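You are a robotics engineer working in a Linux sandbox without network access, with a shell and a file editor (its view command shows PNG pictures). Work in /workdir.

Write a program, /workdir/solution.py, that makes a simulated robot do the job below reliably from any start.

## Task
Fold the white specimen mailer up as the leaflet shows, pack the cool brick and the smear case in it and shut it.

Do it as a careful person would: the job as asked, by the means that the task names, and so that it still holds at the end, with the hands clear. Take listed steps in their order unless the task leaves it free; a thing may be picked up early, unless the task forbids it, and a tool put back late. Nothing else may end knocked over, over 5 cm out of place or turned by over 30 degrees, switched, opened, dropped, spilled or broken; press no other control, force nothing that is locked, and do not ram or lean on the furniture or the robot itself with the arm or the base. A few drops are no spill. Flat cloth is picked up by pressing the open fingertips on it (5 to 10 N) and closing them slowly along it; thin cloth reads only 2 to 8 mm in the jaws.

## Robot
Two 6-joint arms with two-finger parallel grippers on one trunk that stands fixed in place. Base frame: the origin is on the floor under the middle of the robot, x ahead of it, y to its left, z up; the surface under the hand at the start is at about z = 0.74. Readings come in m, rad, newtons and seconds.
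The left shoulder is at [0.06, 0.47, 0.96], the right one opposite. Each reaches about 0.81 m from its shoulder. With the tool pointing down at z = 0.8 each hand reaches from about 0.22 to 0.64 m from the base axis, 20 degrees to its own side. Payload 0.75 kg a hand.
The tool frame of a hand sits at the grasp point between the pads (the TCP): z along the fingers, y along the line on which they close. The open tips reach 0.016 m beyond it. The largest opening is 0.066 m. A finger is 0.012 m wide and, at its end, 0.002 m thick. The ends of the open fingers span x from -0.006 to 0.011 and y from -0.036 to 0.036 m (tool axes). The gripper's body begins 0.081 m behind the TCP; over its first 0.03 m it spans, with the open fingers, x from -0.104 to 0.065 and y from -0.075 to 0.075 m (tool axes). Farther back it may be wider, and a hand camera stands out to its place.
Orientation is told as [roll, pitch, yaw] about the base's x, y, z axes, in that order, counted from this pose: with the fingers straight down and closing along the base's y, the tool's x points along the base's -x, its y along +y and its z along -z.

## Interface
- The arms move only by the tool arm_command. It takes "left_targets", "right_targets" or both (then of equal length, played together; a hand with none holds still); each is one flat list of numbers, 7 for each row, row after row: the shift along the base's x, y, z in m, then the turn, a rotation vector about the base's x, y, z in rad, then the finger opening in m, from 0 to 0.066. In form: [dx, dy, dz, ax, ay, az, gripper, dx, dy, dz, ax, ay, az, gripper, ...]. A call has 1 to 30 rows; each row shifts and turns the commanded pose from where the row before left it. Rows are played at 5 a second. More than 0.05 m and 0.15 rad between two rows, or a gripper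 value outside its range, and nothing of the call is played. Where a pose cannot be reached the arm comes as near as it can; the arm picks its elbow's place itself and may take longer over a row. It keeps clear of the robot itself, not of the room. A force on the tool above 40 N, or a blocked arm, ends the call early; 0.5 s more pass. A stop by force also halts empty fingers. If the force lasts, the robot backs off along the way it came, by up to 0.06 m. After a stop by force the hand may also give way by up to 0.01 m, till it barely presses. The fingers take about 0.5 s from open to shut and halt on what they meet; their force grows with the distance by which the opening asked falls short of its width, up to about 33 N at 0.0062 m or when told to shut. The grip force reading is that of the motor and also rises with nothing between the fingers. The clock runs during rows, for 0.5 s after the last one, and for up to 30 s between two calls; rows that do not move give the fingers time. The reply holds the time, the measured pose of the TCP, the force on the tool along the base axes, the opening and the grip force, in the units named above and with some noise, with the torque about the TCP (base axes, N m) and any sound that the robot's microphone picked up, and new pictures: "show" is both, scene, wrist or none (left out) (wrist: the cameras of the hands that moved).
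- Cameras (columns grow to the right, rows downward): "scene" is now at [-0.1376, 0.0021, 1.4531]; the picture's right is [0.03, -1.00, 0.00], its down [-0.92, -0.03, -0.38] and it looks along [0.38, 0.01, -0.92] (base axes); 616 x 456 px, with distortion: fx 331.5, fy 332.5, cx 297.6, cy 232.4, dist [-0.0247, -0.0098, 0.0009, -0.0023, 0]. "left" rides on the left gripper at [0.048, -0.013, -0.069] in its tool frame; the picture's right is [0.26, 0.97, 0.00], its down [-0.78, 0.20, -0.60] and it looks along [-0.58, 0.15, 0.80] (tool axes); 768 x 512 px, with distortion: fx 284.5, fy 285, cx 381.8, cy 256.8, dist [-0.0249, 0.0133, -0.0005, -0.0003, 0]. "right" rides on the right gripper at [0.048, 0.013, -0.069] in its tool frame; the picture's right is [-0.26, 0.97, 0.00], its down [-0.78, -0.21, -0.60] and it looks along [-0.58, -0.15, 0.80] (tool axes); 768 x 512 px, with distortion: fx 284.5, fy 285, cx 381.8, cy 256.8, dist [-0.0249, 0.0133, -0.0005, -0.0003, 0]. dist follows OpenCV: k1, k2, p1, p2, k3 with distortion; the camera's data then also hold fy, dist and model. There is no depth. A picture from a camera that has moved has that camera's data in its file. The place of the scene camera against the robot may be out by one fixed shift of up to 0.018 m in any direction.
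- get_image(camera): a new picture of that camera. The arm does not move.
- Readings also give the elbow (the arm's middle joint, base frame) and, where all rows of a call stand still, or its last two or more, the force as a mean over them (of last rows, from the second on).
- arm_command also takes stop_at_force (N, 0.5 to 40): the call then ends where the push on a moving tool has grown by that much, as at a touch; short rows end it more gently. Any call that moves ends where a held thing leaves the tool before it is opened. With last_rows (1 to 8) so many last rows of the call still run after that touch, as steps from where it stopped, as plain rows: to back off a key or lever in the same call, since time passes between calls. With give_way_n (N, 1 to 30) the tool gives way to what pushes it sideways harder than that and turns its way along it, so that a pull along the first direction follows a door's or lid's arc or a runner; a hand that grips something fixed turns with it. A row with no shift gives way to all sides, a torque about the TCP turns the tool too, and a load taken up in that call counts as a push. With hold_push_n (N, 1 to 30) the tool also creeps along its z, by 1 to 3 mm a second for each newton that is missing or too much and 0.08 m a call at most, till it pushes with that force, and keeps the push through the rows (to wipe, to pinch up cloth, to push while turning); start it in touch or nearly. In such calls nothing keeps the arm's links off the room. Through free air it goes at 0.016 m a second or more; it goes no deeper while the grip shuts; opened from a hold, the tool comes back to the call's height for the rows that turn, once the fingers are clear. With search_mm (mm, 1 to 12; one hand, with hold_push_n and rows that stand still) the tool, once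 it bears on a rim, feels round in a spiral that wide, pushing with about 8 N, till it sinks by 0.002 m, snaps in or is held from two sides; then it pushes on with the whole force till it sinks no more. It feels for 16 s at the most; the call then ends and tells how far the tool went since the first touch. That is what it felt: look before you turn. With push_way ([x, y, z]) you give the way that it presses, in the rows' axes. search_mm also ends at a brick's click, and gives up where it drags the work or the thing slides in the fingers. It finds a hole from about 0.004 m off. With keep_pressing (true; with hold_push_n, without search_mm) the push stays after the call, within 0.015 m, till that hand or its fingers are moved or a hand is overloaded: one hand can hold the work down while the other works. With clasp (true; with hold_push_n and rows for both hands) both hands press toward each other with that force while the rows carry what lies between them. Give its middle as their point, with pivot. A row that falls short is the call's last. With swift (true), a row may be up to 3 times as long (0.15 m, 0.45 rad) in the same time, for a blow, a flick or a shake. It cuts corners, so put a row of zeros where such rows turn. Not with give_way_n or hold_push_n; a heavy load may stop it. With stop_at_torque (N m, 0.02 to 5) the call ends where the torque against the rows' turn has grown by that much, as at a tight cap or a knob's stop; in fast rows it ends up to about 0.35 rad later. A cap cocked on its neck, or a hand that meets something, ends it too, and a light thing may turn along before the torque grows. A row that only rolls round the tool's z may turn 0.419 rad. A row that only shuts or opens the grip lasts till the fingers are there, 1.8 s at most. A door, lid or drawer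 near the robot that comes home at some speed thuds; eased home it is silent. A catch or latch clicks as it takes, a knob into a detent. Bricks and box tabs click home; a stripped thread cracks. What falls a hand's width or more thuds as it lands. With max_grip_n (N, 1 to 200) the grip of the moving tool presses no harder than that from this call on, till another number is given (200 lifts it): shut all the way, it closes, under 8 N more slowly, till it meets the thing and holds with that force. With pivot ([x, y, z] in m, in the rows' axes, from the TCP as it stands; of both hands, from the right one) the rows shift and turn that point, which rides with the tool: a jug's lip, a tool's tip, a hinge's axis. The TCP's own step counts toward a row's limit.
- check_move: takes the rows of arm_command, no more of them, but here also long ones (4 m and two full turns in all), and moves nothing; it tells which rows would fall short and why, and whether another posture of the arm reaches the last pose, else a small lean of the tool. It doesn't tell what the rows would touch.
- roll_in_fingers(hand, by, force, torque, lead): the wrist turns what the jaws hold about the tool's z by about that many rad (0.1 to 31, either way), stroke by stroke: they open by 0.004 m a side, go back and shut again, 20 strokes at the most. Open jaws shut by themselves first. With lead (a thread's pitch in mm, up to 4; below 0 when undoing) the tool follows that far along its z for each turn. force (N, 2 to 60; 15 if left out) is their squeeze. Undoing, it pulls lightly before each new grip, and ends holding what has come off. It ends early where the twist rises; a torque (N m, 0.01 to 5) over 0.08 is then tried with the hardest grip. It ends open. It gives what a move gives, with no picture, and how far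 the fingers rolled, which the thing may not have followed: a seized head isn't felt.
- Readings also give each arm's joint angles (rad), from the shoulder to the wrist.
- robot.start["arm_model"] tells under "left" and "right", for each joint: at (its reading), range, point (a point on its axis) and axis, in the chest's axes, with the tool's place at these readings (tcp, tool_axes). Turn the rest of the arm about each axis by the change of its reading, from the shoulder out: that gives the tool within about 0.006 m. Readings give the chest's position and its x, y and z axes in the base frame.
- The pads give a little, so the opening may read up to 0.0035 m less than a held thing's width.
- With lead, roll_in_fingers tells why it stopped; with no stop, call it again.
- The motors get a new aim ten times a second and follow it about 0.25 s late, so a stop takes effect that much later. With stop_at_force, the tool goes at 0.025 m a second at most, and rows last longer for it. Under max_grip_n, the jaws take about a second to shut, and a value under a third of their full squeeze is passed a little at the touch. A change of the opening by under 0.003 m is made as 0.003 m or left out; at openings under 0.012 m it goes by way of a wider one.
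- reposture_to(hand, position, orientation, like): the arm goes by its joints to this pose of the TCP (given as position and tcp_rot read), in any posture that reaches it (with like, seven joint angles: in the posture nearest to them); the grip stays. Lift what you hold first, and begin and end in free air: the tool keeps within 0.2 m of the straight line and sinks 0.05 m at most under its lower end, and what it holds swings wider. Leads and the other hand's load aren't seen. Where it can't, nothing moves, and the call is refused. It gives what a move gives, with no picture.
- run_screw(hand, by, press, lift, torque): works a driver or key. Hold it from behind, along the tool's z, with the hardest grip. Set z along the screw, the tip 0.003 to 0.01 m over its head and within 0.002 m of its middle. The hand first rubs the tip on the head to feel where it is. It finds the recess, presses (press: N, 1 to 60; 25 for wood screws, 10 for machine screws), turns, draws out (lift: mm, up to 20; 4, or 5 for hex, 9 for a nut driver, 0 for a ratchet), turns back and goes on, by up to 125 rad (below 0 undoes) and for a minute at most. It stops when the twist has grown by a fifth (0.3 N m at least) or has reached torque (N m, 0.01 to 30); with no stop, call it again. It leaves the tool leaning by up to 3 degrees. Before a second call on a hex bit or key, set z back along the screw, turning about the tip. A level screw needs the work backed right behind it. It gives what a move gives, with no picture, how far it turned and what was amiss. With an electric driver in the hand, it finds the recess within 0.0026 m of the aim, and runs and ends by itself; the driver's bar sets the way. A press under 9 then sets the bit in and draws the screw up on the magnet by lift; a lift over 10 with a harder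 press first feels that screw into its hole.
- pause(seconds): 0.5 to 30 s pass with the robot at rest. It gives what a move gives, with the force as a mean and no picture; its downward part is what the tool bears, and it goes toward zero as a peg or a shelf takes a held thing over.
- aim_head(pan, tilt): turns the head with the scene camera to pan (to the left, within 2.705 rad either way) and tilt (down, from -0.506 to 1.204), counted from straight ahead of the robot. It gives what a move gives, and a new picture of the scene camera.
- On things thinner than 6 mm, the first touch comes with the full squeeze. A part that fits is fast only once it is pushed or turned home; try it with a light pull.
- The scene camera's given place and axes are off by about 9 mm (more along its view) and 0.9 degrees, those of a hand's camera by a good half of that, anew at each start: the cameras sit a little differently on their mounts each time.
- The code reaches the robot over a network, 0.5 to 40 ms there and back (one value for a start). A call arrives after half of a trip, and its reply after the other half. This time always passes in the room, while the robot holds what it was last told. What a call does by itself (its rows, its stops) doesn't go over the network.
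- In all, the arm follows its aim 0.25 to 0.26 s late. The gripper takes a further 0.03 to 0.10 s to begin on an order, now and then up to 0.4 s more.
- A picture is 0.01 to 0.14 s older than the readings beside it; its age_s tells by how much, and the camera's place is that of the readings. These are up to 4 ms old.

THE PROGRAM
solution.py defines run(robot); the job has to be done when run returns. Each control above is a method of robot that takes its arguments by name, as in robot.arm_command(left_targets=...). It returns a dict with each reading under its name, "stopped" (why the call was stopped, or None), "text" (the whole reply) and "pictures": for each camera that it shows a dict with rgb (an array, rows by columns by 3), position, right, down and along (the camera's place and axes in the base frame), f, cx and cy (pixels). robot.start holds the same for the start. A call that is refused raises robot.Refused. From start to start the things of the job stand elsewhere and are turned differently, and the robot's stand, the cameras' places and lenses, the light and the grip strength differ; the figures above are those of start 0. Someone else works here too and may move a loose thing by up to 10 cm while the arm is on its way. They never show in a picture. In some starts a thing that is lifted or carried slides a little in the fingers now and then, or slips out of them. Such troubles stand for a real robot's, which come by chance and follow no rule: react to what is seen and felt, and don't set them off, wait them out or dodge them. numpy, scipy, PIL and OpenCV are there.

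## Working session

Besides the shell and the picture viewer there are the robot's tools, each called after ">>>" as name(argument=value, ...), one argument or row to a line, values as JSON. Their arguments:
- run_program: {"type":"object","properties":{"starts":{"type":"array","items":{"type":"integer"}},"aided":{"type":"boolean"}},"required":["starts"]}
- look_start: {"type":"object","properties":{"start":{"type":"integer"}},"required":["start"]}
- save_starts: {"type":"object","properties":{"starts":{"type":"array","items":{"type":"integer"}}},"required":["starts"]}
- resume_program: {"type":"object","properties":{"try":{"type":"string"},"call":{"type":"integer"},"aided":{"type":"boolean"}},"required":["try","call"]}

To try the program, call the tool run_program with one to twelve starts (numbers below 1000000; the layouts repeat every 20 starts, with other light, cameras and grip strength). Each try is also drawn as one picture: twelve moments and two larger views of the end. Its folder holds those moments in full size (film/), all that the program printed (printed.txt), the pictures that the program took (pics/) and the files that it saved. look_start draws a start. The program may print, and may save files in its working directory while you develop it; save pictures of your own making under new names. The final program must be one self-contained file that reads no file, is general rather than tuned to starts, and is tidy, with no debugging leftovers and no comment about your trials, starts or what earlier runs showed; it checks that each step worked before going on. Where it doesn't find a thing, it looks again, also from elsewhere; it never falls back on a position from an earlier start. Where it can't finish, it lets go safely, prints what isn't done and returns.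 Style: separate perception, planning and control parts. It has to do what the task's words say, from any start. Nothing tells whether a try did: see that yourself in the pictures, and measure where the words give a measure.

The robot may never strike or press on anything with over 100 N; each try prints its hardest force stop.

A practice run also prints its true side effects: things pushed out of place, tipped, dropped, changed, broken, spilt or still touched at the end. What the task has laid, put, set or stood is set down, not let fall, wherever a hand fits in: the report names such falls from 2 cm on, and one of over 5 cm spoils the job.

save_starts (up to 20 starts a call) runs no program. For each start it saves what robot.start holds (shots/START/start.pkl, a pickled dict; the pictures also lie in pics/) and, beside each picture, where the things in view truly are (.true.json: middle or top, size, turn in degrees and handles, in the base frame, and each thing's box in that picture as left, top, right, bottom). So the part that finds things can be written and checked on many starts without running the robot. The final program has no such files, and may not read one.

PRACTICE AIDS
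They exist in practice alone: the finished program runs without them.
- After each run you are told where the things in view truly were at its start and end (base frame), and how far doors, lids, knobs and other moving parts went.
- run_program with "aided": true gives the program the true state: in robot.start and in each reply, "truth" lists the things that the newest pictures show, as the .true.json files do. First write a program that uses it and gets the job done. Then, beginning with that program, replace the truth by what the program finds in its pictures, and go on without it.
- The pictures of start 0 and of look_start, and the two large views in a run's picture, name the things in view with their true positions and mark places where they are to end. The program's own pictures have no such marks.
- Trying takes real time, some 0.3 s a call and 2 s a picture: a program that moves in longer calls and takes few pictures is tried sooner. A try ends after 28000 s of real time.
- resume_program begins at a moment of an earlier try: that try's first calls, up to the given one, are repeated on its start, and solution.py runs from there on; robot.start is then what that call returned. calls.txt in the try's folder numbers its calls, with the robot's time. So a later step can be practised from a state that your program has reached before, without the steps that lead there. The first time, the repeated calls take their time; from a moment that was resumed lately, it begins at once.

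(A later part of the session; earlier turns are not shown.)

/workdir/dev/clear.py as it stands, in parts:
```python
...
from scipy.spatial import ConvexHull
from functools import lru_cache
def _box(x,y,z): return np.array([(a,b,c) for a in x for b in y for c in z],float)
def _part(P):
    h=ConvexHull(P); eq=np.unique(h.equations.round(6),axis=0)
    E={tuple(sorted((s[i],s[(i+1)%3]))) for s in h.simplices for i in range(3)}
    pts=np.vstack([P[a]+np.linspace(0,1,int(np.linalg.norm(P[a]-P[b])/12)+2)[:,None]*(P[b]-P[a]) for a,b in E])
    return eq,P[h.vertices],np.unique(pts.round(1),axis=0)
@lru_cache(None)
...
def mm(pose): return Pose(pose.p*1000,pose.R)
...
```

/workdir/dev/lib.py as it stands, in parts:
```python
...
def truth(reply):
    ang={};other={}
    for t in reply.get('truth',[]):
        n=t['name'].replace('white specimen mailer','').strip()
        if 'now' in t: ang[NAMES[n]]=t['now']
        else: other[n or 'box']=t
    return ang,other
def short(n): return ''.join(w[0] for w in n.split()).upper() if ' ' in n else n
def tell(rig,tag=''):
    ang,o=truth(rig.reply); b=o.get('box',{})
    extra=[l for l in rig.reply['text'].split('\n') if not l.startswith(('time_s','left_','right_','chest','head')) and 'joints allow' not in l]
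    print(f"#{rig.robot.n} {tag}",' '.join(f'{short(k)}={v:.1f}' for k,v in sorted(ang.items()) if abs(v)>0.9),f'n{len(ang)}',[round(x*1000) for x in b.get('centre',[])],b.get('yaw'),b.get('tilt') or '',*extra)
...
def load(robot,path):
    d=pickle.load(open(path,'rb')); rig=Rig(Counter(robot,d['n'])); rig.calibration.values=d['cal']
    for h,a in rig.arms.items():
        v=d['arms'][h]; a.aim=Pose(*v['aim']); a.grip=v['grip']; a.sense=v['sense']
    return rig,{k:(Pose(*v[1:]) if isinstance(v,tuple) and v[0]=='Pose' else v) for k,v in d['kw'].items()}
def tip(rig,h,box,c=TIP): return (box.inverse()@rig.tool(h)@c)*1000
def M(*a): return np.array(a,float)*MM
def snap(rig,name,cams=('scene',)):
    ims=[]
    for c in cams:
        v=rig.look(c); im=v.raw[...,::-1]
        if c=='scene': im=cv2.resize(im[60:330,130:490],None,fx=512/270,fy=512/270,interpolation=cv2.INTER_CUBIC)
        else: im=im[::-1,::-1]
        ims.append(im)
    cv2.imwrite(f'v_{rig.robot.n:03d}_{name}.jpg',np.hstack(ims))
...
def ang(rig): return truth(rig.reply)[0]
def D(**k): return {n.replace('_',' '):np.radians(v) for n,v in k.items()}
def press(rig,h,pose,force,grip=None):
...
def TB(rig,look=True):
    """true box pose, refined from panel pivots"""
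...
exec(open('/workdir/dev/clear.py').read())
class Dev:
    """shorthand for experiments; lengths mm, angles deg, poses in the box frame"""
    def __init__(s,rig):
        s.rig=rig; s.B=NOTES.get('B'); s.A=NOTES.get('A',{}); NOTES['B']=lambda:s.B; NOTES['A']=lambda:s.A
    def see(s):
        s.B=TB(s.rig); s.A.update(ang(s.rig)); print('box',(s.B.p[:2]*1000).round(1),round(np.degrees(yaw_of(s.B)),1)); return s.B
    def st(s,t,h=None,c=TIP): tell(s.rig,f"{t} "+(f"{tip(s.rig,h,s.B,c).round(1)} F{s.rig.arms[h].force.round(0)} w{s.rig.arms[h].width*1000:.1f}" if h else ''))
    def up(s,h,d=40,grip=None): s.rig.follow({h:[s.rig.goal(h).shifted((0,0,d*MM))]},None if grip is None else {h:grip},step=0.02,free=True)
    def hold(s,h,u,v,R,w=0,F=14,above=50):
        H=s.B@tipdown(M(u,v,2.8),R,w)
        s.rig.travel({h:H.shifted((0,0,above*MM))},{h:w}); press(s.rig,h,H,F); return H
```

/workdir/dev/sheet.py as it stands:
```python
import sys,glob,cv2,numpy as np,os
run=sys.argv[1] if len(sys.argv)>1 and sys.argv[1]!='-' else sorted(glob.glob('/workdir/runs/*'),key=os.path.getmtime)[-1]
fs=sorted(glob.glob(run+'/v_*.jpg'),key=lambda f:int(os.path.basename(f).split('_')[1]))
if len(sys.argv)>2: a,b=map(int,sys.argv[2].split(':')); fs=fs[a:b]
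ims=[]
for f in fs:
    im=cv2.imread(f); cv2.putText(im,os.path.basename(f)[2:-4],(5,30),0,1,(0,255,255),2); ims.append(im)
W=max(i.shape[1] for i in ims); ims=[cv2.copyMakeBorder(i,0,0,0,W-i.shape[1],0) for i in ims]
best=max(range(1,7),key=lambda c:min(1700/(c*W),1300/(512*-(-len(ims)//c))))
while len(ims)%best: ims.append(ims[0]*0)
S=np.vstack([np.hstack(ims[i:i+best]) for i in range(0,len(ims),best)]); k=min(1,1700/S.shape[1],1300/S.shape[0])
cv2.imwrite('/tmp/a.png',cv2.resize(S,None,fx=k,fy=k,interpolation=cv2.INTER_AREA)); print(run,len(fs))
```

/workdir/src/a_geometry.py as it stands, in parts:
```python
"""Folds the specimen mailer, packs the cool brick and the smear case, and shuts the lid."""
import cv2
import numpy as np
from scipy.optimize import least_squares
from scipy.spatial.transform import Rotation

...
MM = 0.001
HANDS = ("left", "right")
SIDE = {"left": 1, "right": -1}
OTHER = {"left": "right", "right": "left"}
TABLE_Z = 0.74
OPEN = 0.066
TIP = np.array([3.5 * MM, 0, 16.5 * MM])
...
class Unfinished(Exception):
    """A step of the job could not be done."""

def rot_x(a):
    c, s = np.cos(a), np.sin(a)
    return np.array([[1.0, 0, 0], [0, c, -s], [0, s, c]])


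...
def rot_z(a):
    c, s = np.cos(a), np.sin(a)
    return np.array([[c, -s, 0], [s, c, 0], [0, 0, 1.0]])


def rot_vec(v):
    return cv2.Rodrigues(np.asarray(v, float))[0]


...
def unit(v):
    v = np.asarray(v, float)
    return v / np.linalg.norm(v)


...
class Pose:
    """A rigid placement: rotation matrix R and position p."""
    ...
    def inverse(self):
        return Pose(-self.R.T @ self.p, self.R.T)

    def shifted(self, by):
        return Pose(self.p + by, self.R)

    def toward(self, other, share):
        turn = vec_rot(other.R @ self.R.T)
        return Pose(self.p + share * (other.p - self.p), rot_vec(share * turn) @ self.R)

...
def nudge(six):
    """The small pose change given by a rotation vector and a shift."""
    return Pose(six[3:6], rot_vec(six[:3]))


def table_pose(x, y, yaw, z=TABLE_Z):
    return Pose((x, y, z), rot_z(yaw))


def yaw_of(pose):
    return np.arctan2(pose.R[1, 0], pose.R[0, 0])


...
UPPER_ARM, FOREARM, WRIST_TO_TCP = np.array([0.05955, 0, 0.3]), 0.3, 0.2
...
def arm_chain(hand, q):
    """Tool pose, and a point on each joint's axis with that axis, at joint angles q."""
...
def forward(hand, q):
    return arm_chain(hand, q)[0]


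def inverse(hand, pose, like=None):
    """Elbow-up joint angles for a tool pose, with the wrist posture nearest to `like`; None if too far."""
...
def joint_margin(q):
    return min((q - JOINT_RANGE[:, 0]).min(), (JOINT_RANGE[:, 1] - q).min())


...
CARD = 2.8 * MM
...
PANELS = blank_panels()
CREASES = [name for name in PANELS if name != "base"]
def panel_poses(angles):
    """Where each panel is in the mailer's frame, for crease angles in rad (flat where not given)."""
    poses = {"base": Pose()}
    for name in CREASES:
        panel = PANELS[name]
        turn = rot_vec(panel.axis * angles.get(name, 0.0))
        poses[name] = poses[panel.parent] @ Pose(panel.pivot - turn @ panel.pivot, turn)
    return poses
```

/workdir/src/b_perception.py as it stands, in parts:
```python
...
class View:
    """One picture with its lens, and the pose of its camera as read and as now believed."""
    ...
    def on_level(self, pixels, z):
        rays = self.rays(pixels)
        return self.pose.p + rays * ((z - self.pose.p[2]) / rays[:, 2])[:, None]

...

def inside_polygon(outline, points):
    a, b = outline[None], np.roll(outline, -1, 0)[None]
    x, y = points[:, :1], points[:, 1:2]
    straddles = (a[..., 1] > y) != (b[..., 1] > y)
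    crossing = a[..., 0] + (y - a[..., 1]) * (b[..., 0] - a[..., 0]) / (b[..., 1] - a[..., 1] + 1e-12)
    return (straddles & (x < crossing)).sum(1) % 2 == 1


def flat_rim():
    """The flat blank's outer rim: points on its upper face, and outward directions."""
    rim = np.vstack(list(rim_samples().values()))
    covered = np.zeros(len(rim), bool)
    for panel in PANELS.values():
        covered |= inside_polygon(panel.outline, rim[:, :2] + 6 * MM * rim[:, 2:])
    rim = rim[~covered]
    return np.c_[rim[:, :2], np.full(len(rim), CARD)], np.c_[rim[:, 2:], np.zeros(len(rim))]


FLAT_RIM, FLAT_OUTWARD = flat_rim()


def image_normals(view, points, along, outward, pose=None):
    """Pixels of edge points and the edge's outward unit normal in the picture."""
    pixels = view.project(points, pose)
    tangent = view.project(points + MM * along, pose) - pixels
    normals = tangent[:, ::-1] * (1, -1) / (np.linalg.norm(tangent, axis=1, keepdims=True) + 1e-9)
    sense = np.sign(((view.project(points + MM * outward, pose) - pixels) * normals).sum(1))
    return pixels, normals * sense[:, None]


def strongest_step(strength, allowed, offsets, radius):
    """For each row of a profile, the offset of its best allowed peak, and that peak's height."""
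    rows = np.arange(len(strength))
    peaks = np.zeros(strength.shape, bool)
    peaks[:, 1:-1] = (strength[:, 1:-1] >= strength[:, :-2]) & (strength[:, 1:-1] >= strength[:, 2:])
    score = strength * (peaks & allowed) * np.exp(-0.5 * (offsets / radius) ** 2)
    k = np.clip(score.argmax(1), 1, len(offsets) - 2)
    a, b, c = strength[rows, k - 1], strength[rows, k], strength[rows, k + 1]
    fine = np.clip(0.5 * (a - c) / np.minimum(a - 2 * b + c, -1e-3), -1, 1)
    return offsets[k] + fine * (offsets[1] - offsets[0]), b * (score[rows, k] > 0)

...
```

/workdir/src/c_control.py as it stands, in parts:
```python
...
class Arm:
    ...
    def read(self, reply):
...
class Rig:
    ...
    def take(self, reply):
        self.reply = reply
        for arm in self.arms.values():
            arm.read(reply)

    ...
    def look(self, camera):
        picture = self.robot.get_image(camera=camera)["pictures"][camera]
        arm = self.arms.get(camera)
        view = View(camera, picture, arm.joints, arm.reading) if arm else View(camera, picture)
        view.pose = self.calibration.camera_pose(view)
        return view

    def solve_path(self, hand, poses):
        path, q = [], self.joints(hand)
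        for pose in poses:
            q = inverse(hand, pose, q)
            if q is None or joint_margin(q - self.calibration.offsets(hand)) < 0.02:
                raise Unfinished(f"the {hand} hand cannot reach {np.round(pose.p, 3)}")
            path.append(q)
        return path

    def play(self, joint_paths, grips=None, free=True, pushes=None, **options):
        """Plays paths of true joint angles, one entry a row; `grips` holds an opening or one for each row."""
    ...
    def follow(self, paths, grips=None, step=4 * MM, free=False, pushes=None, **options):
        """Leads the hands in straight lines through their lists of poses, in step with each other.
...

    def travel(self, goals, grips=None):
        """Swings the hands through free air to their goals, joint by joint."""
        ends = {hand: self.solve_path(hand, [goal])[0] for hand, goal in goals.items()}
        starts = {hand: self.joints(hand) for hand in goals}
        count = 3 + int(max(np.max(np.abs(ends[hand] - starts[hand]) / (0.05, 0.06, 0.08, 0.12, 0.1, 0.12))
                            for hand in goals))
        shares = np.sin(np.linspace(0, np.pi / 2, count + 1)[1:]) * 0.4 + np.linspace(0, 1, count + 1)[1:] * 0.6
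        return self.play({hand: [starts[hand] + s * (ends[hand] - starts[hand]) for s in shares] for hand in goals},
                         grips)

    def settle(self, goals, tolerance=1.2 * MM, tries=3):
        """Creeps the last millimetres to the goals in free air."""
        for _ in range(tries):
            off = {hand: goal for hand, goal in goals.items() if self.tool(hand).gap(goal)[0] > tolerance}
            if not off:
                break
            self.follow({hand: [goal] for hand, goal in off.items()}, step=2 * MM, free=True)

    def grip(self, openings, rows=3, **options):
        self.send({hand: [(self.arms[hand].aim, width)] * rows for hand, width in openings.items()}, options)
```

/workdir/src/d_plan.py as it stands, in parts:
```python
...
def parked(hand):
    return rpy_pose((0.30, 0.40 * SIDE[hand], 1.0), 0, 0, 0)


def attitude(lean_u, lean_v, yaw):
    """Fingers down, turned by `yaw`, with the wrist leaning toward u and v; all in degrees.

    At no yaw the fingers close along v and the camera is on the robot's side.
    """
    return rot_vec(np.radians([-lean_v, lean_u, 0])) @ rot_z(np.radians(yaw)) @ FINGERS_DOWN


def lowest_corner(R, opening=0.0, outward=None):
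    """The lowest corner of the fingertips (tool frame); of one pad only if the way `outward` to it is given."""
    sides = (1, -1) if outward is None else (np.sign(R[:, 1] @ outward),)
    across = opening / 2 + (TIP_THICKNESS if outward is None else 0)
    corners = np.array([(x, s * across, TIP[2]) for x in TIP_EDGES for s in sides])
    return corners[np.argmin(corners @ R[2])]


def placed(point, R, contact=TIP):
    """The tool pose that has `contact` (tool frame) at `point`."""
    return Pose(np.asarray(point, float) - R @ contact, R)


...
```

>>> resume_program(
  try="runs/036_start12",
  call=80,
  aided=true,
)

```text
start 12: the program ran to its end; ended at 147 s after 23 calls; force stops 0; side effects: post box is still touched; post box right dust is still touched; picture: runs/039_start12/film.png
truly, at the start (base frame, m): white specimen mailer middle [0.336, 0.004, 0.741], turned -88.0 degrees; cool brick middle [0.305, 0.377, 0.748], turned -115.0 degrees; white specimen mailer inside top [0.34, 0.004, 0.743], turned -88.0 degrees; smear case middle [0.434, -0.285, 0.748], turned 118.0 degrees; white specimen mailer left inner wall middle [0.328, 0.195, 0.741], turned to 0.0 degrees (shut 90.0, open 0.0); white specimen mailer left wall top middle [0.329, 0.164, 0.741], turned to 0.0 degrees (shut 90.0, open 0.0); white specimen mailer left outer wall middle [0.331, 0.131, 0.741], turned to -0.0 degrees (shut 90.0, open 0.0); white specimen mailer left back ear middle [0.415, 0.127, 0.741], turned to 0.0 degrees (shut 90.0, open 0.0); white specimen mailer left front ear middle [0.247, 0.12, 0.741], turned to -0.0 degrees (shut 90.0, open 0.0); white specimen mailer left lid wing middle [0.502, 0.119, 0.741], turned to 0.0 degrees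 (shut 90.0, open 0.0); white specimen mailer right front ear middle [0.257, -0.119, 0.741], turned to -0.0 degrees (shut 90.0, open 0.0); white specimen mailer back wall middle [0.421, 0.007, 0.741], turned to -0.0 degrees (shut 90.0, open 0.0); white specimen mailer right outer wall middle [0.341, -0.123, 0.741], turned to -0.0 degrees (shut 90.0, open 0.0); white specimen mailer front wall middle [0.251, 0.0, 0.741], turned to 0.0 degrees (shut 90.0, open 0.0); white specimen mailer right wall top middle [0.342, -0.156, 0.741], turned to 0.0 degrees (shut 90.0, open 0.0); white specimen mailer right inner wall middle [0.344, -0.188, 0.741], turned to 0.0 degrees (shut 90.0, open 0.0)
truly, at the end (base frame, m): white specimen mailer middle [0.304, 0.021, 0.741], turned -105.0 degrees; cool brick middle [0.305, 0.377, 0.748], turned -115.0 degrees; white specimen mailer inside top [0.308, 0.02, 0.743], turned -105.0 degrees; white specimen mailer right lid wing middle [0.401, -0.117, 0.829], turned to 2.2 degrees (shut 90.0, open 0.0); white specimen mailer back wall middle [0.377, 0.002, 0.764], turned to 49.3 degrees (shut 90.0, open 0.0); white specimen mailer front wall middle [0.222, 0.044, 0.742], turned to 0.0 degrees (shut 90.0, open 0.0); white specimen mailer right back ear middle [0.345, -0.114, 0.762], turned to 0.0 degrees (shut 90.0, open 0.0); white specimen mailer left outer wall middle [0.338, 0.144, 0.742], turned to 0.1 degrees (shut 90.0, open 0.0); white specimen mailer left back ear middle [0.408, 0.117, 0.762], turned to 0.0 degrees (shut 90.0, open 0.0); white specimen mailer lid middle [0.429, -0.012, 0.828], turned to 1.6 degrees (shut 90.0, open 0.0); white specimen mailer left front ear middle [0.255, 0.159, 0.742], turned to 0.0 degrees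 (shut 90.0, open 0.0); white specimen mailer left wall top middle [0.346, 0.176, 0.742], turned to 0.1 degrees (shut 90.0, open 0.0); white specimen mailer tuck flap middle [0.478, -0.026, 0.89], turned to -0.0 degrees (shut 90.0, open 0.0); white specimen mailer right outer wall middle [0.271, -0.102, 0.742], turned to 0.0 degrees (shut 90.0, open 0.0); white specimen mailer left inner wall middle [0.355, 0.206, 0.742], turned to -0.0 degrees (shut 90.0, open 0.0); white specimen mailer right wall top middle [0.263, -0.133, 0.742], turned to 0.1 degrees (shut 90.0, open 0.0)
truly, parts that move: white specimen mailer left inner wall turns from 90 (shut) to 0 (open) degrees: 0 at the start, 0 to 0 on the way, -0 at the end; white specimen mailer left wall top turns from 90 (shut) to 0 (open) degrees: 0 at the start, 0 to 0.1 on the way, 0.1 at the end; white specimen mailer left outer wall turns from 90 (shut) to 0 (open) degrees: -0 at the start, -0 to 0.1 on the way, 0.1 at the end; white specimen mailer left back ear turns from 90 (shut) to 0 (open) degrees: 0 at the start, 0 to 0 on the way, 0 at the end; white specimen mailer left front ear turns from 90 (shut) to 0 (open) degrees: -0 at the start, -0 to -0 on the way, 0 at the end; white specimen mailer left lid wing turns from 90 (shut) to 0 (open) degrees: 0 at the start, 0 to 0 on the way, 0 at the end; white specimen mailer right front ear turns from 90 (shut) to 0 (open) degrees: -0 at the start, -0 to -0 on the way, 0 at the end; white specimen mailer back wall turns from 90 (shut) to 0 (open) degrees: -0 at the start, -0 to 49.3 on the way, 49.3 at the end
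box [306.7  21.4] -14.8
#82 off  lid=6.3 n12 [305, 21, 741] -105.0 
#85 low [ 178.7 -141.8    5.3] F[-4. -3.  4.] w65.9 lid=6.3 n12 [305, 21, 741] -105.0 
#86 under [ 183.3 -125.6    5.6] F[-3. -4. 10.] w65.9 lid=8.4 RW=1.7 n12 [305, 21, 741] -105.0 
#89 (5, 12, 5, 17, 25, 66) [ 168.8 -108.3   42.6] F[ 4.  0. -5.] w65.9 back=2.3 lid=11.1 RW=4.4 n12 [305, 21, 741] -105.0 
#90 (12, 15, 8, 20, 15, 66) [ 158.6 -106.9   63.9] F[ 2. -0. -4.] w65.9 back=7.7 lid=15.5 RW=11.1 n12 [305, 21, 741] -105.0 
#91 (22, 15, 8, 25, 8, 66) [ 146.1 -108.5   78.2] F[ 2. -1. -1.] w65.9 back=12.2 lid=20.0 RW=14.4 n12 [305, 21, 741] -105.0 
#92 (30, 15, 8, 30, 3, 66) [ 135.1 -105.9   90.7] F[ 1. -3. -1.] w65.9 back=18.7 lid=22.8 RW=15.5 n12 [305, 21, 741] -105.0 
#93 (40, 15, 8, 30, 0, 30) [ 129.6 -108.7   94.7] F[2. 1. 0.] w30.8 back=30.1 lid=24.4 RW=13.0 n12 [305, 21, 741] -105.0 
#94 (45, 14, 8, 30, 0, 8) [ 130.8 -109.5   94.8] F[2. 1. 0.] w9.0 back=35.6 lid=23.9 RW=12.0 n12 [305, 21, 741] -105.0 
#95 pinch [ 132.  -110.3   95.4] F[ 3.  1. -0.] w2.0 back=38.2 lid=21.6 RW=9.8 n12 [305, 21, 741] -105.0 
#98 (50, 5, 4, 30, 0, 2.8) [ 135.4 -110.6   94.1] F[-0. -3. -1.] w2.0 back=40.4 lid=15.6 RW=6.0 n13 [305, 21, 741] -105.0 
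#99 (60, -5, 0, 30, 0, 2.8) [ 130.7 -110.8   98.7] F[2. 0. 0.] w2.0 back=46.3 lid=11.6 RW=2.1 n13 [305, 21, 741] -105.0 
#100 (68, -15, 0, 30, 0, 2.8) [ 127.8 -112.   100.3] F[ 6.  1. -7.] w2.0 back=49.3 lid=8.1 RW=2.2 n13 [305, 21, 741] -105.0 
#101 (70, -25, 0, 30, 0, 2.8) [ 133.5 -112.    96.6] F[ 1. -2. -0.] w2.3 back=49.3 lid=1.6 RW=2.2 n13 [304, 21, 741] -105.0
```

```bash
cd /workdir; python3 dev/sheet.py
```

```text
/workdir/runs/039_start12 3
```

View /tmp/a.png

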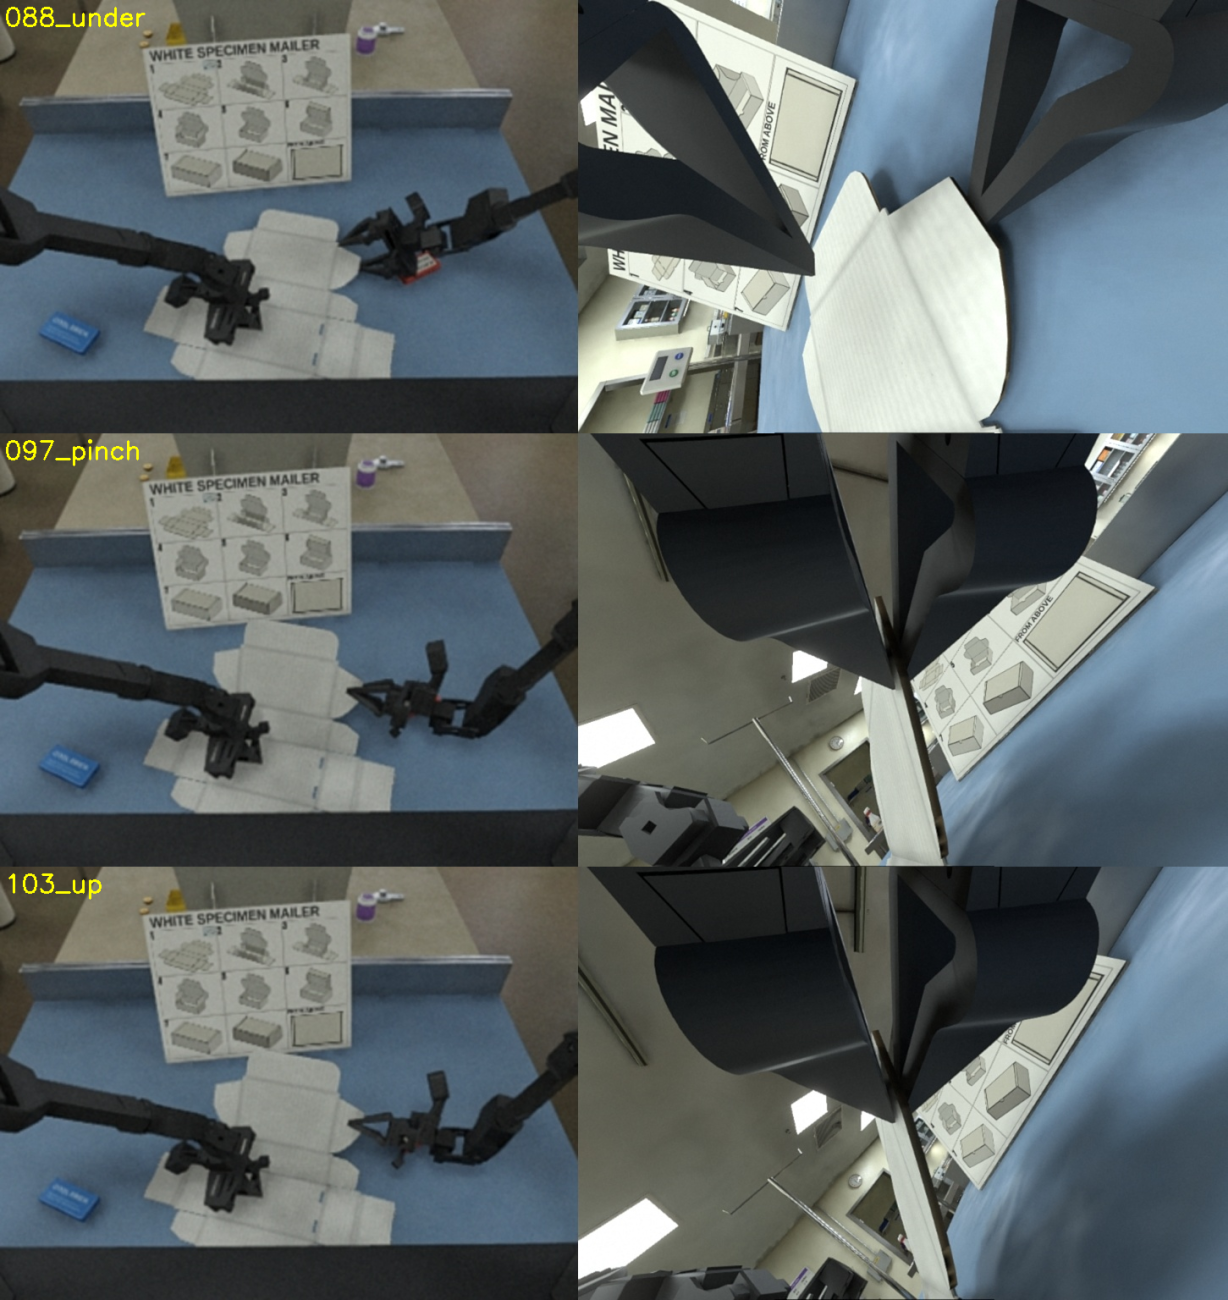

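```bash
cd /workdir; ls runs/039_start12/pics; cat > /tmp/t.py <<'E'
exec(open('/workdir/dev/lib.py').read())
f=sorted(glob.glob('runs/039_start12/pics/*scene.png'))[-2]; j=json.load(open(f[:-3]+'json')); print(f,list(j))
im=cv2.imread(f); j['rgb']=im[...,::-1]; v=View('scene',j)
m=((im.astype(int).min(2)>105)&(im[...,2].astype(int)>=im[...,0])).astype(np.uint8); 
cv2.imwrite('/tmp/a.png',cv2.resize(im[60:220,200:380],None,fx=5,fy=5,interpolation=cv2.INTER_CUBIC))
E
python3 /tmp/t.py
```

```text
104_scene.json
104_scene.png
110_scene.json
110_scene.png
111_right.json
111_right.png
120_scene.json
120_scene.png
121_right.json
121_right.png
126_scene.json
126_scene.png
127_right.json
127_right.png
runs/039_start12/pics/120_scene.png ['position', 'right', 'down', 'along', 'f', 'cx', 'cy', 'fy', 'dist', 'model', 'age_s']
```

View /tmp/a.png

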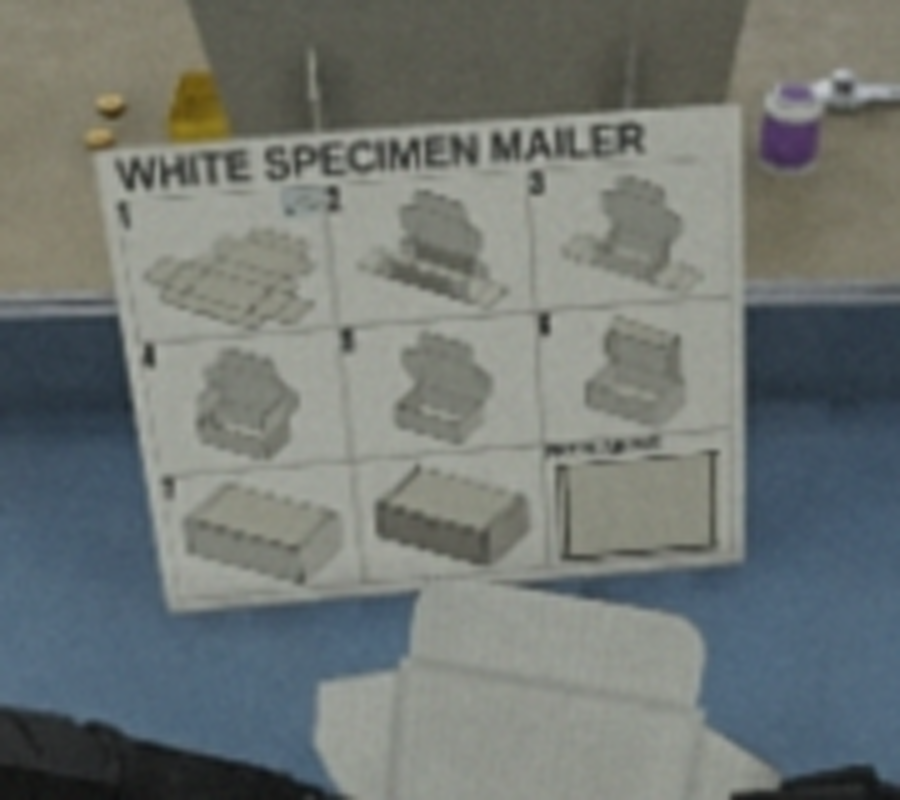

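```bash
cd /workdir; cat > /tmp/t.py <<'E'
exec(open('/workdir/dev/lib.py').read())
f='runs/039_start12/pics/120_scene.png'; j=json.load(open(f[:-3]+'json'))
im=cv2.imread(f); j['rgb']=im[...,::-1]; v=View('scene',j)
cal=pickle.load(open('runs/006_start12/s0.pkl','rb'))['cal']; v.pose=v.read@nudge(cal['scene'])
px=(np.array([(170,612),(743,562),(93,153),(738,103)])+0.5)/5-0.5+(200,60)
np.set_printoptions(precision=3)
for z0 in (0.74,0.75):
  b=v.on_level(px[:2],z0); print(b,np.linalg.norm(b[0]-b[1]))
  for z in np.arange(0.85,1.08,0.03):
    t=v.on_level(px[2:],z); print(round(z,2),t[0],t[1],np.linalg.norm(t[0]-t[1]).round(3),np.linalg.norm(t[0]-b[0]).round(3))
E
python3 /tmp/t.py | head -12
```

```text
[[ 0.661  0.25   0.74 ]
 [ 0.705 -0.17   0.74 ]] 0.42199554348294976
0.85 [1.106 0.354 0.85 ] [ 1.173 -0.203  0.85 ] 0.561 0.471
0.88 [1.048 0.337 0.88 ] [ 1.111 -0.193  0.88 ] 0.534 0.421
0.91 [0.989 0.32  0.91 ] [ 1.049 -0.183  0.91 ] 0.506 0.377
0.94 [0.931 0.303 0.94 ] [ 0.987 -0.173  0.94 ] 0.479 0.34
0.97 [0.872 0.286 0.97 ] [ 0.926 -0.163  0.97 ] 0.452 0.315
1.0 [0.814 0.269 1.   ] [ 0.864 -0.153  1.   ] 0.425 0.302
1.03 [0.755 0.252 1.03 ] [ 0.802 -0.143  1.03 ] 0.398 0.305
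1.06 [0.696 0.235 1.06 ] [ 0.74  -0.133  1.06 ] 0.37 0.322
[[ 0.65   0.247  0.75 ]
 [ 0.694 -0.167  0.75 ]] 0.41620049567172435
```

```bash
cd /workdir; cp -r src src_old1; python3 - <<'E'
import re
p='src/a_geometry.py'; s=open(p).read()
s=s.replace('''import cv2
import numpy as np
from scipy.optimize import least_squares
''','''from functools import lru_cache

import cv2
import numpy as np
from scipy.optimize import least_squares
from scipy.spatial import ConvexHull
''')
s=s.replace('''def rot_x(a):''','''def mm(*values):
    return np.array(values, float) * MM


def rot_x(a):''',1)
s=s.replace('''for crease angles in rad (flat''','''for crease angles in degrees (flat''').replace("rot_vec(panel.axis * angles.get(name, 0.0))","rot_vec(panel.axis * np.radians(angles.get(name, 0.0)))")
s+='''

def inside_polygon(outline, points):
    a, b = outline[None], np.roll(outline, -1, 0)[None]
    x, y = points[:, :1], points[:, 1:2]
    straddles = (a[..., 1] > y) != (b[..., 1] > y)
    crossing = a[..., 0] + (y - a[..., 1]) * (b[..., 0] - a[..., 0]) / (b[..., 1] - a[..., 1] + 1e-12)
    return (straddles & (x < crossing)).sum(1) % 2 == 1


@lru_cache(None)
def panel_points(name):
    """Points spread over a panel and along its outline, halfway through the card."""
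    outline = PANELS[name].outline
    low, high = outline.min(0) + 5 * MM, outline.max(0)
    grid = np.mgrid[low[0]:high[0]:12 * MM, low[1]:high[1]:12 * MM].reshape(2, -1).T
    rim = [np.linspace(a, b, int(np.linalg.norm(b - a) / (6 * MM)) + 2)[1:]
           for a, b in zip(outline, np.roll(outline, -1, 0))]
    points = np.vstack([grid[inside_polygon(outline, grid)], *rim])
    return np.c_[points, np.full(len(points), CARD / 2)]


class Mailer:
    """The mailer's pose on the table and the angles of its creases."""

    def __init__(self, pose, angles=None):
        self.pose = pose
        self.angles = {**dict.fromkeys(CREASES, 0.0), **(angles or {})}

    def bent(self, angles):
        return Mailer(self.pose, {**self.angles, **angles})

    def panels(self):
        return {name: self.pose @ pose for name, pose in panel_poses(self.angles).items()}

    def points(self):
        return np.vstack([pose @ panel_points(name) for name, pose in self.panels().items()])


class Item:
    """A flat block to be packed; the x axis of its pose runs along its length."""

    def __init__(self, name, size):
        self.name, self.size, self.pose = name, size, None

    def points(self):
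        return self.pose @ (np.mgrid[-0.5:0.5:9j, -0.5:0.5:5j, 1:1:1j].reshape(3, -1).T * self.size)
'''
open(p,'w').write(s)
p='src/b_perception.py'; s=open(p).read()
a=s.index('def inside_polygon'); b=s.index('def flat_rim')
open(p,'w').write(s[:a]+s[b:])
p='src/c_control.py'; s=open(p).read()
a=s.index('    def travel('); b=s.index('    def settle(')
s=s[:a]+'''    def swing(self, hand, joint_path, opening):
        """Swings a hand through free air along a path of joint angles, easing into its end."""
        tail = [joint_path[-2] + share * (joint_path[-1] - joint_path[-2]) for share in (0.7, 1.0)]
        return self.play({hand: joint_path[1:-1] + tail}, {hand: opening})

'''+s[b:]
open(p,'w').write(s)
p='src/d_plan.py'; s=open(p).read()
s+='''

def touching(point, R, opening=0.0):
    """The tool pose with the middle of the fingertips over `point` and their lowest corner at its height."""
    pose = placed(point, R)
    return pose.shifted((0, 0, point[2] - (pose @ lowest_corner(R, opening))[2]))


# ---- keeping clear ----

PLATFORM_FRONT, PLATFORM_TOP = 0.201, 0.848
LEAFLET_FOOT, LEAFLET_LEAN, LEAFLET_TOP = 0.60, np.radians(29), 1.02
FOREARM_RADIUS = 0.045


class Solid:
    """A convex part of the hand, spanned by boxes that are given as ranges of x, y and z in mm."""

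    def __init__(self, *boxes):
        corners = mm(*[(a, b, c) for x, y, z in boxes for a in x for b in y for c in z])
        hull = ConvexHull(corners)
        self.planes = np.unique(hull.equations.round(7), axis=0)
        edges = {tuple(sorted(face[[k, k - 1]])) for face in hull.simplices for k in range(3)}
        skin = np.vstack([np.linspace(corners[a], corners[b], int(np.linalg.norm(corners[a] - corners[b]) / 0.025) + 2)
                          for a, b in edges])
        self.skin = np.unique(skin.round(4), axis=0)

    def distances(self, points):
        return (points @ self.planes[:, :3].T + self.planes[:, 3]).max(1)


@lru_cache(None)
def hand_solids(hand, opening_mm):
    half, lens = opening_mm / 2, -13 * SIDE[hand]
    sections = (((-2, 9), 2, 16.5), ((-17, 17), 20, -20), ((-24, 25), 30, -40), ((-25, 25), 40, -81))
    fingers = [Solid(*[(x, (s * half, s * (half + thick)), (z,)) for x, thick, z in sections]) for s in (1, -1)]
    return fingers + [Solid(((-35, 22), (-75, 75), (-81, -120))),
                      Solid(((-120, -57), (-21, 21), (-87, -135)), ((-30,), (-21, 21), (-100, -135))),
                      Solid(((36, 65), (lens - 16, lens + 16), (-62, -110)), ((20,), (lens - 16, lens + 16), (-81, -110))),
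                      Solid(((-38, 38), (-38, 38), (-120, -235)))]


def hand_skin(hand, tool, opening):
    return tool @ np.vstack([solid.skin for solid in hand_solids(hand, round(opening / MM))])


class Room:
    """What a hand must keep clear of: the furniture, the given points, and the other hand."""

    def __init__(self, hand, points, other_joints, other_opening):
        self.hand = hand
        other = hand_skin(OTHER[hand], forward(OTHER[hand], other_joints), other_opening)
        self.points = np.vstack([points, other])
        self.margins = np.r_[np.full(len(points), CARD / 2), np.full(len(other), 12 * MM)]

    def gap(self, q, opening):
        tool, joints, _ = arm_chain(self.hand, q)
        x, _, z = hand_skin(self.hand, tool, opening).T
        leaflet = (LEAFLET_FOOT - x) * np.cos(LEAFLET_LEAN) + (z - TABLE_Z) * np.sin(LEAFLET_LEAN)
        gaps = [z.min() - TABLE_Z, np.maximum(x - PLATFORM_FRONT, z - PLATFORM_TOP).min(),
                np.maximum(leaflet, z - LEAFLET_TOP).min()]
        elbow, forearm = joints[2], joints[3] - joints[2]
        along = np.clip((self.points - elbow) @ forearm / FOREARM ** 2, 0, 1)
        gaps.append(np.linalg.norm(self.points - elbow - along[:, None] * forearm, axis=1).min() - FOREARM_RADIUS)
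        local = tool.inverse() @ self.points
        near = np.linalg.norm(local - (0, 0, -0.1), axis=1) < 0.19
        if near.any():
            gaps += [(solid.distances(local[near]) - self.margins[near]).min()
                     for solid in hand_solids(self.hand, round(opening / MM))]
        return min(gaps)


def joint_line(start, end):
    """Joint angles from `start` (left out) to `end`, one row apart."""
    count = 1 + int(np.max(np.abs(end - start) / (0.05, 0.06, 0.08, 0.12, 0.1, 0.12)))
    return list(np.linspace(start, end, count + 1)[1:])


def plan_transit(room, start, end, opening):
    """The shortest of several joint paths from `start` to `end` that keeps well clear of everything."""
    hand = room.hand

    def escapes(q):
        pose = forward(hand, q)
        shifts = [(0, 0, rise) for rise in (0.04, 0.09, 0.16)]
        shifts += [-back * pose.R[:, 2] for back in (0.05, 0.11)]
        shifts += [(-back, SIDE[hand] * out, rise) for back in (0, 0.05) for out, rise in ((0.08, 0.08), (0.15, 0.14))]
        found = [inverse(hand, pose.shifted(shift)) for shift in shifts]
        return [[]] + [[via] for via in found if via is not None and joint_margin(via) > 0.08 and via[4] > 0.2]

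    ends = [(forward(hand, q).p, room.gap(q, opening)) for q in (start, end)]
    known = {}

    def spare(a, b):
        """By how much the line from a to b has more room than is asked for; less is asked near the path's ends."""
        key = a.tobytes() + b.tobytes()
        if key not in known:
            known[key] = 0.0
            for q in joint_line(a, b):
                place = forward(hand, q).p
                asked = min([18 * MM] + [gap - 3 * MM + 0.15 * np.linalg.norm(place - p) for p, gap in ends])
                known[key] = min(known[key], room.gap(q, opening) - asked)
                if known[key] < -12 * MM:
                    break
        return known[key]

    aside = inverse(hand, parked(hand))
    routes = [[start, *out, *middle, *back, end] for out in escapes(start) for back in escapes(end) for middle in ([], [aside])]
    routes.sort(key=lambda route: sum(len(joint_line(a, b)) + 2 for a, b in zip(route, route[1:])))
    best, most = None, -12 * MM
    for route in routes:
        least = 0.0
        for a, b in zip(route, route[1:]):
            least = min(least, spare(a, b))
            if least <= most:
                break
        if least > most:
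            best, most = route, least
        if most >= 0:
            break
    if best is None:
        raise Unfinished(f"no free way for the {hand} hand")
    return [start] + [q for a, b in zip(best, best[1:]) for q in joint_line(a, b)]
'''
open(p,'w').write(s)
E
cat > src/e_job.py <<'E'


# ======================================================================================
# The job
# ======================================================================================

PRYING_PLACE = (0.305, 0.02, np.radians(-15))
FOLDING_PLACE = (0.425, 0.0, 0.0)


class Workbench:
    """The rig together with what is known of the things on the table, and the basic moves."""

    def __init__(self, rig):
        self.rig = rig
        self.mailer = None
        self.items = [Item("cool brick", mm(100, 52, 16)), Item("smear case", mm(84, 40, 16))]

    def room(self, hand):
        things = [thing for thing in [self.mailer, *self.items] if thing is not None and thing.pose is not None]
        points = np.vstack([np.zeros((0, 3))] + [thing.points() for thing in things])
        other = OTHER[hand]
        return Room(hand, points, self.rig.joints(other), self.rig.arms[other].width)

    def move(self, hand, pose, opening=None):
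        """Takes a hand through free air to a pose."""
        arm = self.rig.arms[hand]
        opening = arm.grip if opening is None else opening
        end = inverse(hand, pose)
        if end is None or joint_margin(end) < 0.04:
            raise Unfinished(f"the {hand} hand cannot reach {np.round(pose.p, 3)}")
        path = plan_transit(self.room(hand), self.rig.joints(hand), end, max(opening, arm.width))
        if not self.rig.swing(hand, path, opening):
            raise Unfinished(f"the {hand} hand was stopped on its way")

    def slide(self, hand, *shifts, opening=None):
        """Shifts a hand in straight lines through free air, each shift counted from where it is now."""
        start = self.rig.goal(hand)
        self.rig.follow({hand: [start.shifted(shift) for shift in shifts]},
                        None if opening is None else {hand: opening}, step=12 * MM, free=True)

    def land(self, poses, force):
        """Sets fingertips down from just above and presses with them."""
        self.rig.follow({hand: [pose.shifted(mm(0, 0, 5))] for hand, pose in poses.items()}, step=6 * MM, free=True)
        self.rig.follow({hand: [pose] * 3 for hand, pose in poses.items()}, step=2 * MM,
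                        pushes={hand: [(0, 0, -1), (0, 0, -force / 2), (0, 0, -force)] for hand in poses})

    def hold(self, hand, u, v, R, opening=0.0, force=14):
        """Holds the mailer down at a point of a panel that lies flat."""
        pose = touching(mm(u, v, CARD / MM), R, opening)
        self.move(hand, (self.mailer.pose @ pose).shifted(mm(0, 0, 25)), opening)
        self.land({hand: self.mailer.pose @ pose}, force)

    def lift_off(self, *hands):
        start = {hand: self.rig.tool(hand) for hand in hands}
        self.rig.follow({hand: [self.rig.goal(hand), start[hand].shifted(mm(0, 0, 4)), start[hand].shifted(mm(0, 0, 25))]
                         for hand in hands}, step=10 * MM, free=True)

    # ---- loose things ----

    def grasp_pose(self, hand, pose, near_yaw, lean=(0, 0)):
        """The hand over an item at `pose`, closing across it, turned as near to `near_yaw` (degrees) as can be."""
        yaw = near_yaw + (np.degrees(yaw_of(pose)) - near_yaw + 90) % 180 - 90
        return touching(np.array([*pose.p[:2], pose.p[2] + 4 * MM]), attitude(*lean, yaw), OPEN)

    def pick(self, hand, item, near_yaw):
        rig = self.rig
        self.move(hand, self.grasp_pose(hand, item.pose, near_yaw).shifted(mm(0, 0, 70)), OPEN)
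        self.find(item, hand)
        grasp = self.grasp_pose(hand, item.pose, near_yaw)
        rig.follow({hand: [grasp.shifted(mm(0, 0, 25))]}, step=12 * MM, free=True)
        rig.follow({hand: [grasp]}, step=5 * MM, free=True)
        rig.grip({hand: 0.0}, rows=2, max_grip_n=14)
        held, item.pose = rig.tool(hand).inverse() @ item.pose, None
        self.slide(hand, mm(0, 0, 60))
        return held

    def put(self, hand, item, held, pose):
        rig = self.rig
        goal = pose @ held.inverse()
        self.move(hand, goal.shifted(mm(0, 0, 50)))
        rig.follow({hand: [goal.shifted(mm(0, 0, 6))]}, step=10 * MM, free=True)
        rig.follow({hand: [goal]}, step=2 * MM)
        rig.grip({hand: OPEN}, rows=3, max_grip_n=200)
        item.pose = pose
        self.slide(hand, mm(0, 0, 50))

    def set_aside(self, item):
        hand = "left" if item.pose.p[1] > 0 else "right"
        held = self.pick(hand, item, 0)
        turn = np.round(yaw_of(self.rig.tool(hand) @ held) / np.pi) * np.pi
        self.put(hand, item, held, table_pose(0.36, 0.47 * SIDE[hand], turn))

    # ---- the mailer ----

    def drag(self, place):
        """Drags the mailer to a place with a fingertip of each hand on its side flaps."""
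        rig = self.rig
        spots = {hand: touching(mm(0, 125 * s, CARD / MM), attitude(0, 15 * s, 90 * s)) for hand, s in SIDE.items()}
        for _ in range(4):
            start, goal = self.mailer.pose, table_pose(*place, self.mailer.pose.p[2])
            distance, turn = start.gap(goal)
            if distance < 8 * MM and turn < 0.05:
                return
            for hand in HANDS:
                self.move(hand, (start @ spots[hand]).shifted(mm(0, 0, 25)), 0.0)
            self.land({hand: start @ spots[hand] for hand in HANDS}, 7)
            pull = {hand: 3 * unit((goal @ spots[hand]).p - (start @ spots[hand]).p) for hand in HANDS}
            rig.follow({hand: [start.toward(goal, share) @ spots[hand] for share in (0.02, 0.33, 0.66, 1, 1)] for hand in HANDS},
                       step=5 * MM, pushes={hand: [pull[hand] + (0, 0, -7)] * 4 + [(0, 0, -4)] for hand in HANDS})
            self.lift_off(*HANDS)
            self.mailer.pose = goal
            self.measure()
E
python3 - <<'E'
p='/workdir/dev/lib.py'; s=open(p).read()
s=s.replace("return {n.replace('_',' '):np.radians(v) for n,v in k.items()}","return {n.replace('_',' '):v for n,v in k.items()}")
s=s[:s.index('class Dev:')]
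s+='''
def _base():
    return globals().get('Job',Workbench)
class Dev(_base()):
    """truth-fed job with shorthand; lengths mm, angles deg"""
    def __init__(s,rig):
        super().__init__(rig)
        s.mailer=Mailer(NOTES.get('B'),NOTES.get('A')); NOTES['B']=lambda:s.mailer.pose; NOTES['A']=lambda:s.mailer.angles
        for it in s.items: it.pose=NOTES.get(it.name); NOTES[it.name]=lambda it=it:it.pose
        s.keep=NOTES.get('keep',{}); NOTES['keep']=lambda:s.keep
    B=property(lambda s:s.mailer.pose)
    def measure(s,*creases,cams=()):
        s.mailer.pose=TB(s.rig); s.mailer.angles.update(ang(s.rig))
        for c in cams: s.rig.look(c); s.mailer.angles.update(ang(s.rig))
        print('box',(s.B.p[:2]*1000).round(1),round(np.degrees(yaw_of(s.B)),1),*[f'{short(c)}={s.mailer.angles[c]:.0f}' for c in creases]); return s.B
    see=measure
    def find(s,item,cam='scene'):
        s.rig.look(cam); t=truth(s.rig.reply)[1][item.name]; item.pose=table_pose(*t['centre'][:2],np.radians(t['yaw']),t['foot_top_z'][0])
    def st(s,t,h=None,c=TIP): tell(s.rig,f"{t} "+(f"{tip(s.rig,h,s.B,c).round(1)} F{s.rig.arms[h].force.round(0)} w{s.rig.arms[h].width*1000:.1f}" if h else ''))
'''
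open(p,'w').write(s)
E
cat > solution.py <<'E'
exec(open('/workdir/dev/lib.py').read())
def run(robot):
    rig,_=load(robot,'/workdir/runs/006_start12/s0.pkl'); d=Dev(rig); d.see()
    for it in d.items: d.find(it)
    d.set_aside(d.items[1]); d.st('aside','right')
    d.drag(PRYING_PLACE); B=d.B
    R0=attitude(8,-22,70); C=lowest_corner(R0,OPEN,(1,0,0)); c0=M(211,-108,0); n=np.array([np.cos(.34),-np.sin(.34),0])
    def R(out,th=0,lid=0): return d.B@placed(panel_poses(D(back=th,lid=lid))['lid']@(c0+n*out*MM),R0,C)
    d.move('right',R(6).shifted((0,0,0.03)),OPEN)
    d.hold('left',-8,10,attitude(-5,22,90)); B=d.see(); H=rig.goal('left')
    d.land({'right':R(6)},3); d.st('down','right',C)
    def push(th,lid,P=10): return B.R@unit(M(56.5,-40,0)-panel_poses(D(back=th,lid=lid))['lid']@c0)*P
    rig.follow({'right':[R(0)]*2,'left':[H]},step=0.002,pushes={'right':push(0,0)+(0,0,-3),'left':-0.4*push(0,0)+(0,0,-14)}); d.st('in','right',C)
    arc=[(th,min(0.8*th,10+0.2*th)) for th in (3,6,10,15,20)]
    rig.follow({'right':[R(0,*a) for a in arc]},step=0.005,pushes={'right':[push(*a) for a in arc]}); d.st('pried','right',C)
    T=rig.goal('right')
    rig.follow({'right':[T,T.shifted(B.R@M(22,-8,0)),T.shifted(B.R@M(25,-45,0))],'left':[H]},step=0.006,pushes={'left':(0,0,-14)},free=['right']); B=d.see(); d.st('off')
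    U=178
    def G(back,lid,wing,depth,ramp,w):
        return d.B@panel_poses(D(back=back,lid=lid,right_wing=wing))['right wing']@placed(M(U,-136.6,0),attitude(0,ramp-90,0),M(3.5,-w/2,16.5-depth))
    R=attitude(0,-58,0)
    def E(v,z): return d.B@placed(M(U,v,z),R,M(3.5,-33,16.5))
    d.move('right',E(-152,25),OPEN)
    rig.follow({'right':[E(-146,8)]},step=0.008,free=True)
    rig.follow({'right':[E(-143,2.5)]},step=0.003,free=True); d.st('low','right',M(3.5,-33,16.5))
    rig.follow({'right':[E(-123,2.5)]},step=0.004); d.st('under','right',M(3.5,-33,16.5))
    for a in ((5,12,5,17,25,66),(12,15,8,20,15,66),(20,18,10,25,8,66),(26,18,10,30,0,26),(32,16,8,30,0,8)):
        rig.follow({'right':[G(*a)]},{'right':a[-1]*MM},step=0.005); d.st(a,'right')
    rig.grip({'right':0}); d.st('pinch','right')
    def K(back,twist,wing=0,lid=6):
        T=G(back,lid,wing,30,0,2.8); return Pose(T.p,T.R@rot_z(np.radians(twist)))
    for a in ((45,10),(55,25),(65,30),(76,30)):
        rig.follow({'right':[K(*a)]},step=0.006); d.st(a,'right')
    rig.take(rig.robot.pause(seconds=8))
    for a in ((60,10),(45,0)):
        rig.follow({'right':[K(*a)]},step=0.006); d.st(a,'right')
    snap(rig,'up',('scene','right'))
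E
```

```text
(no output)
```

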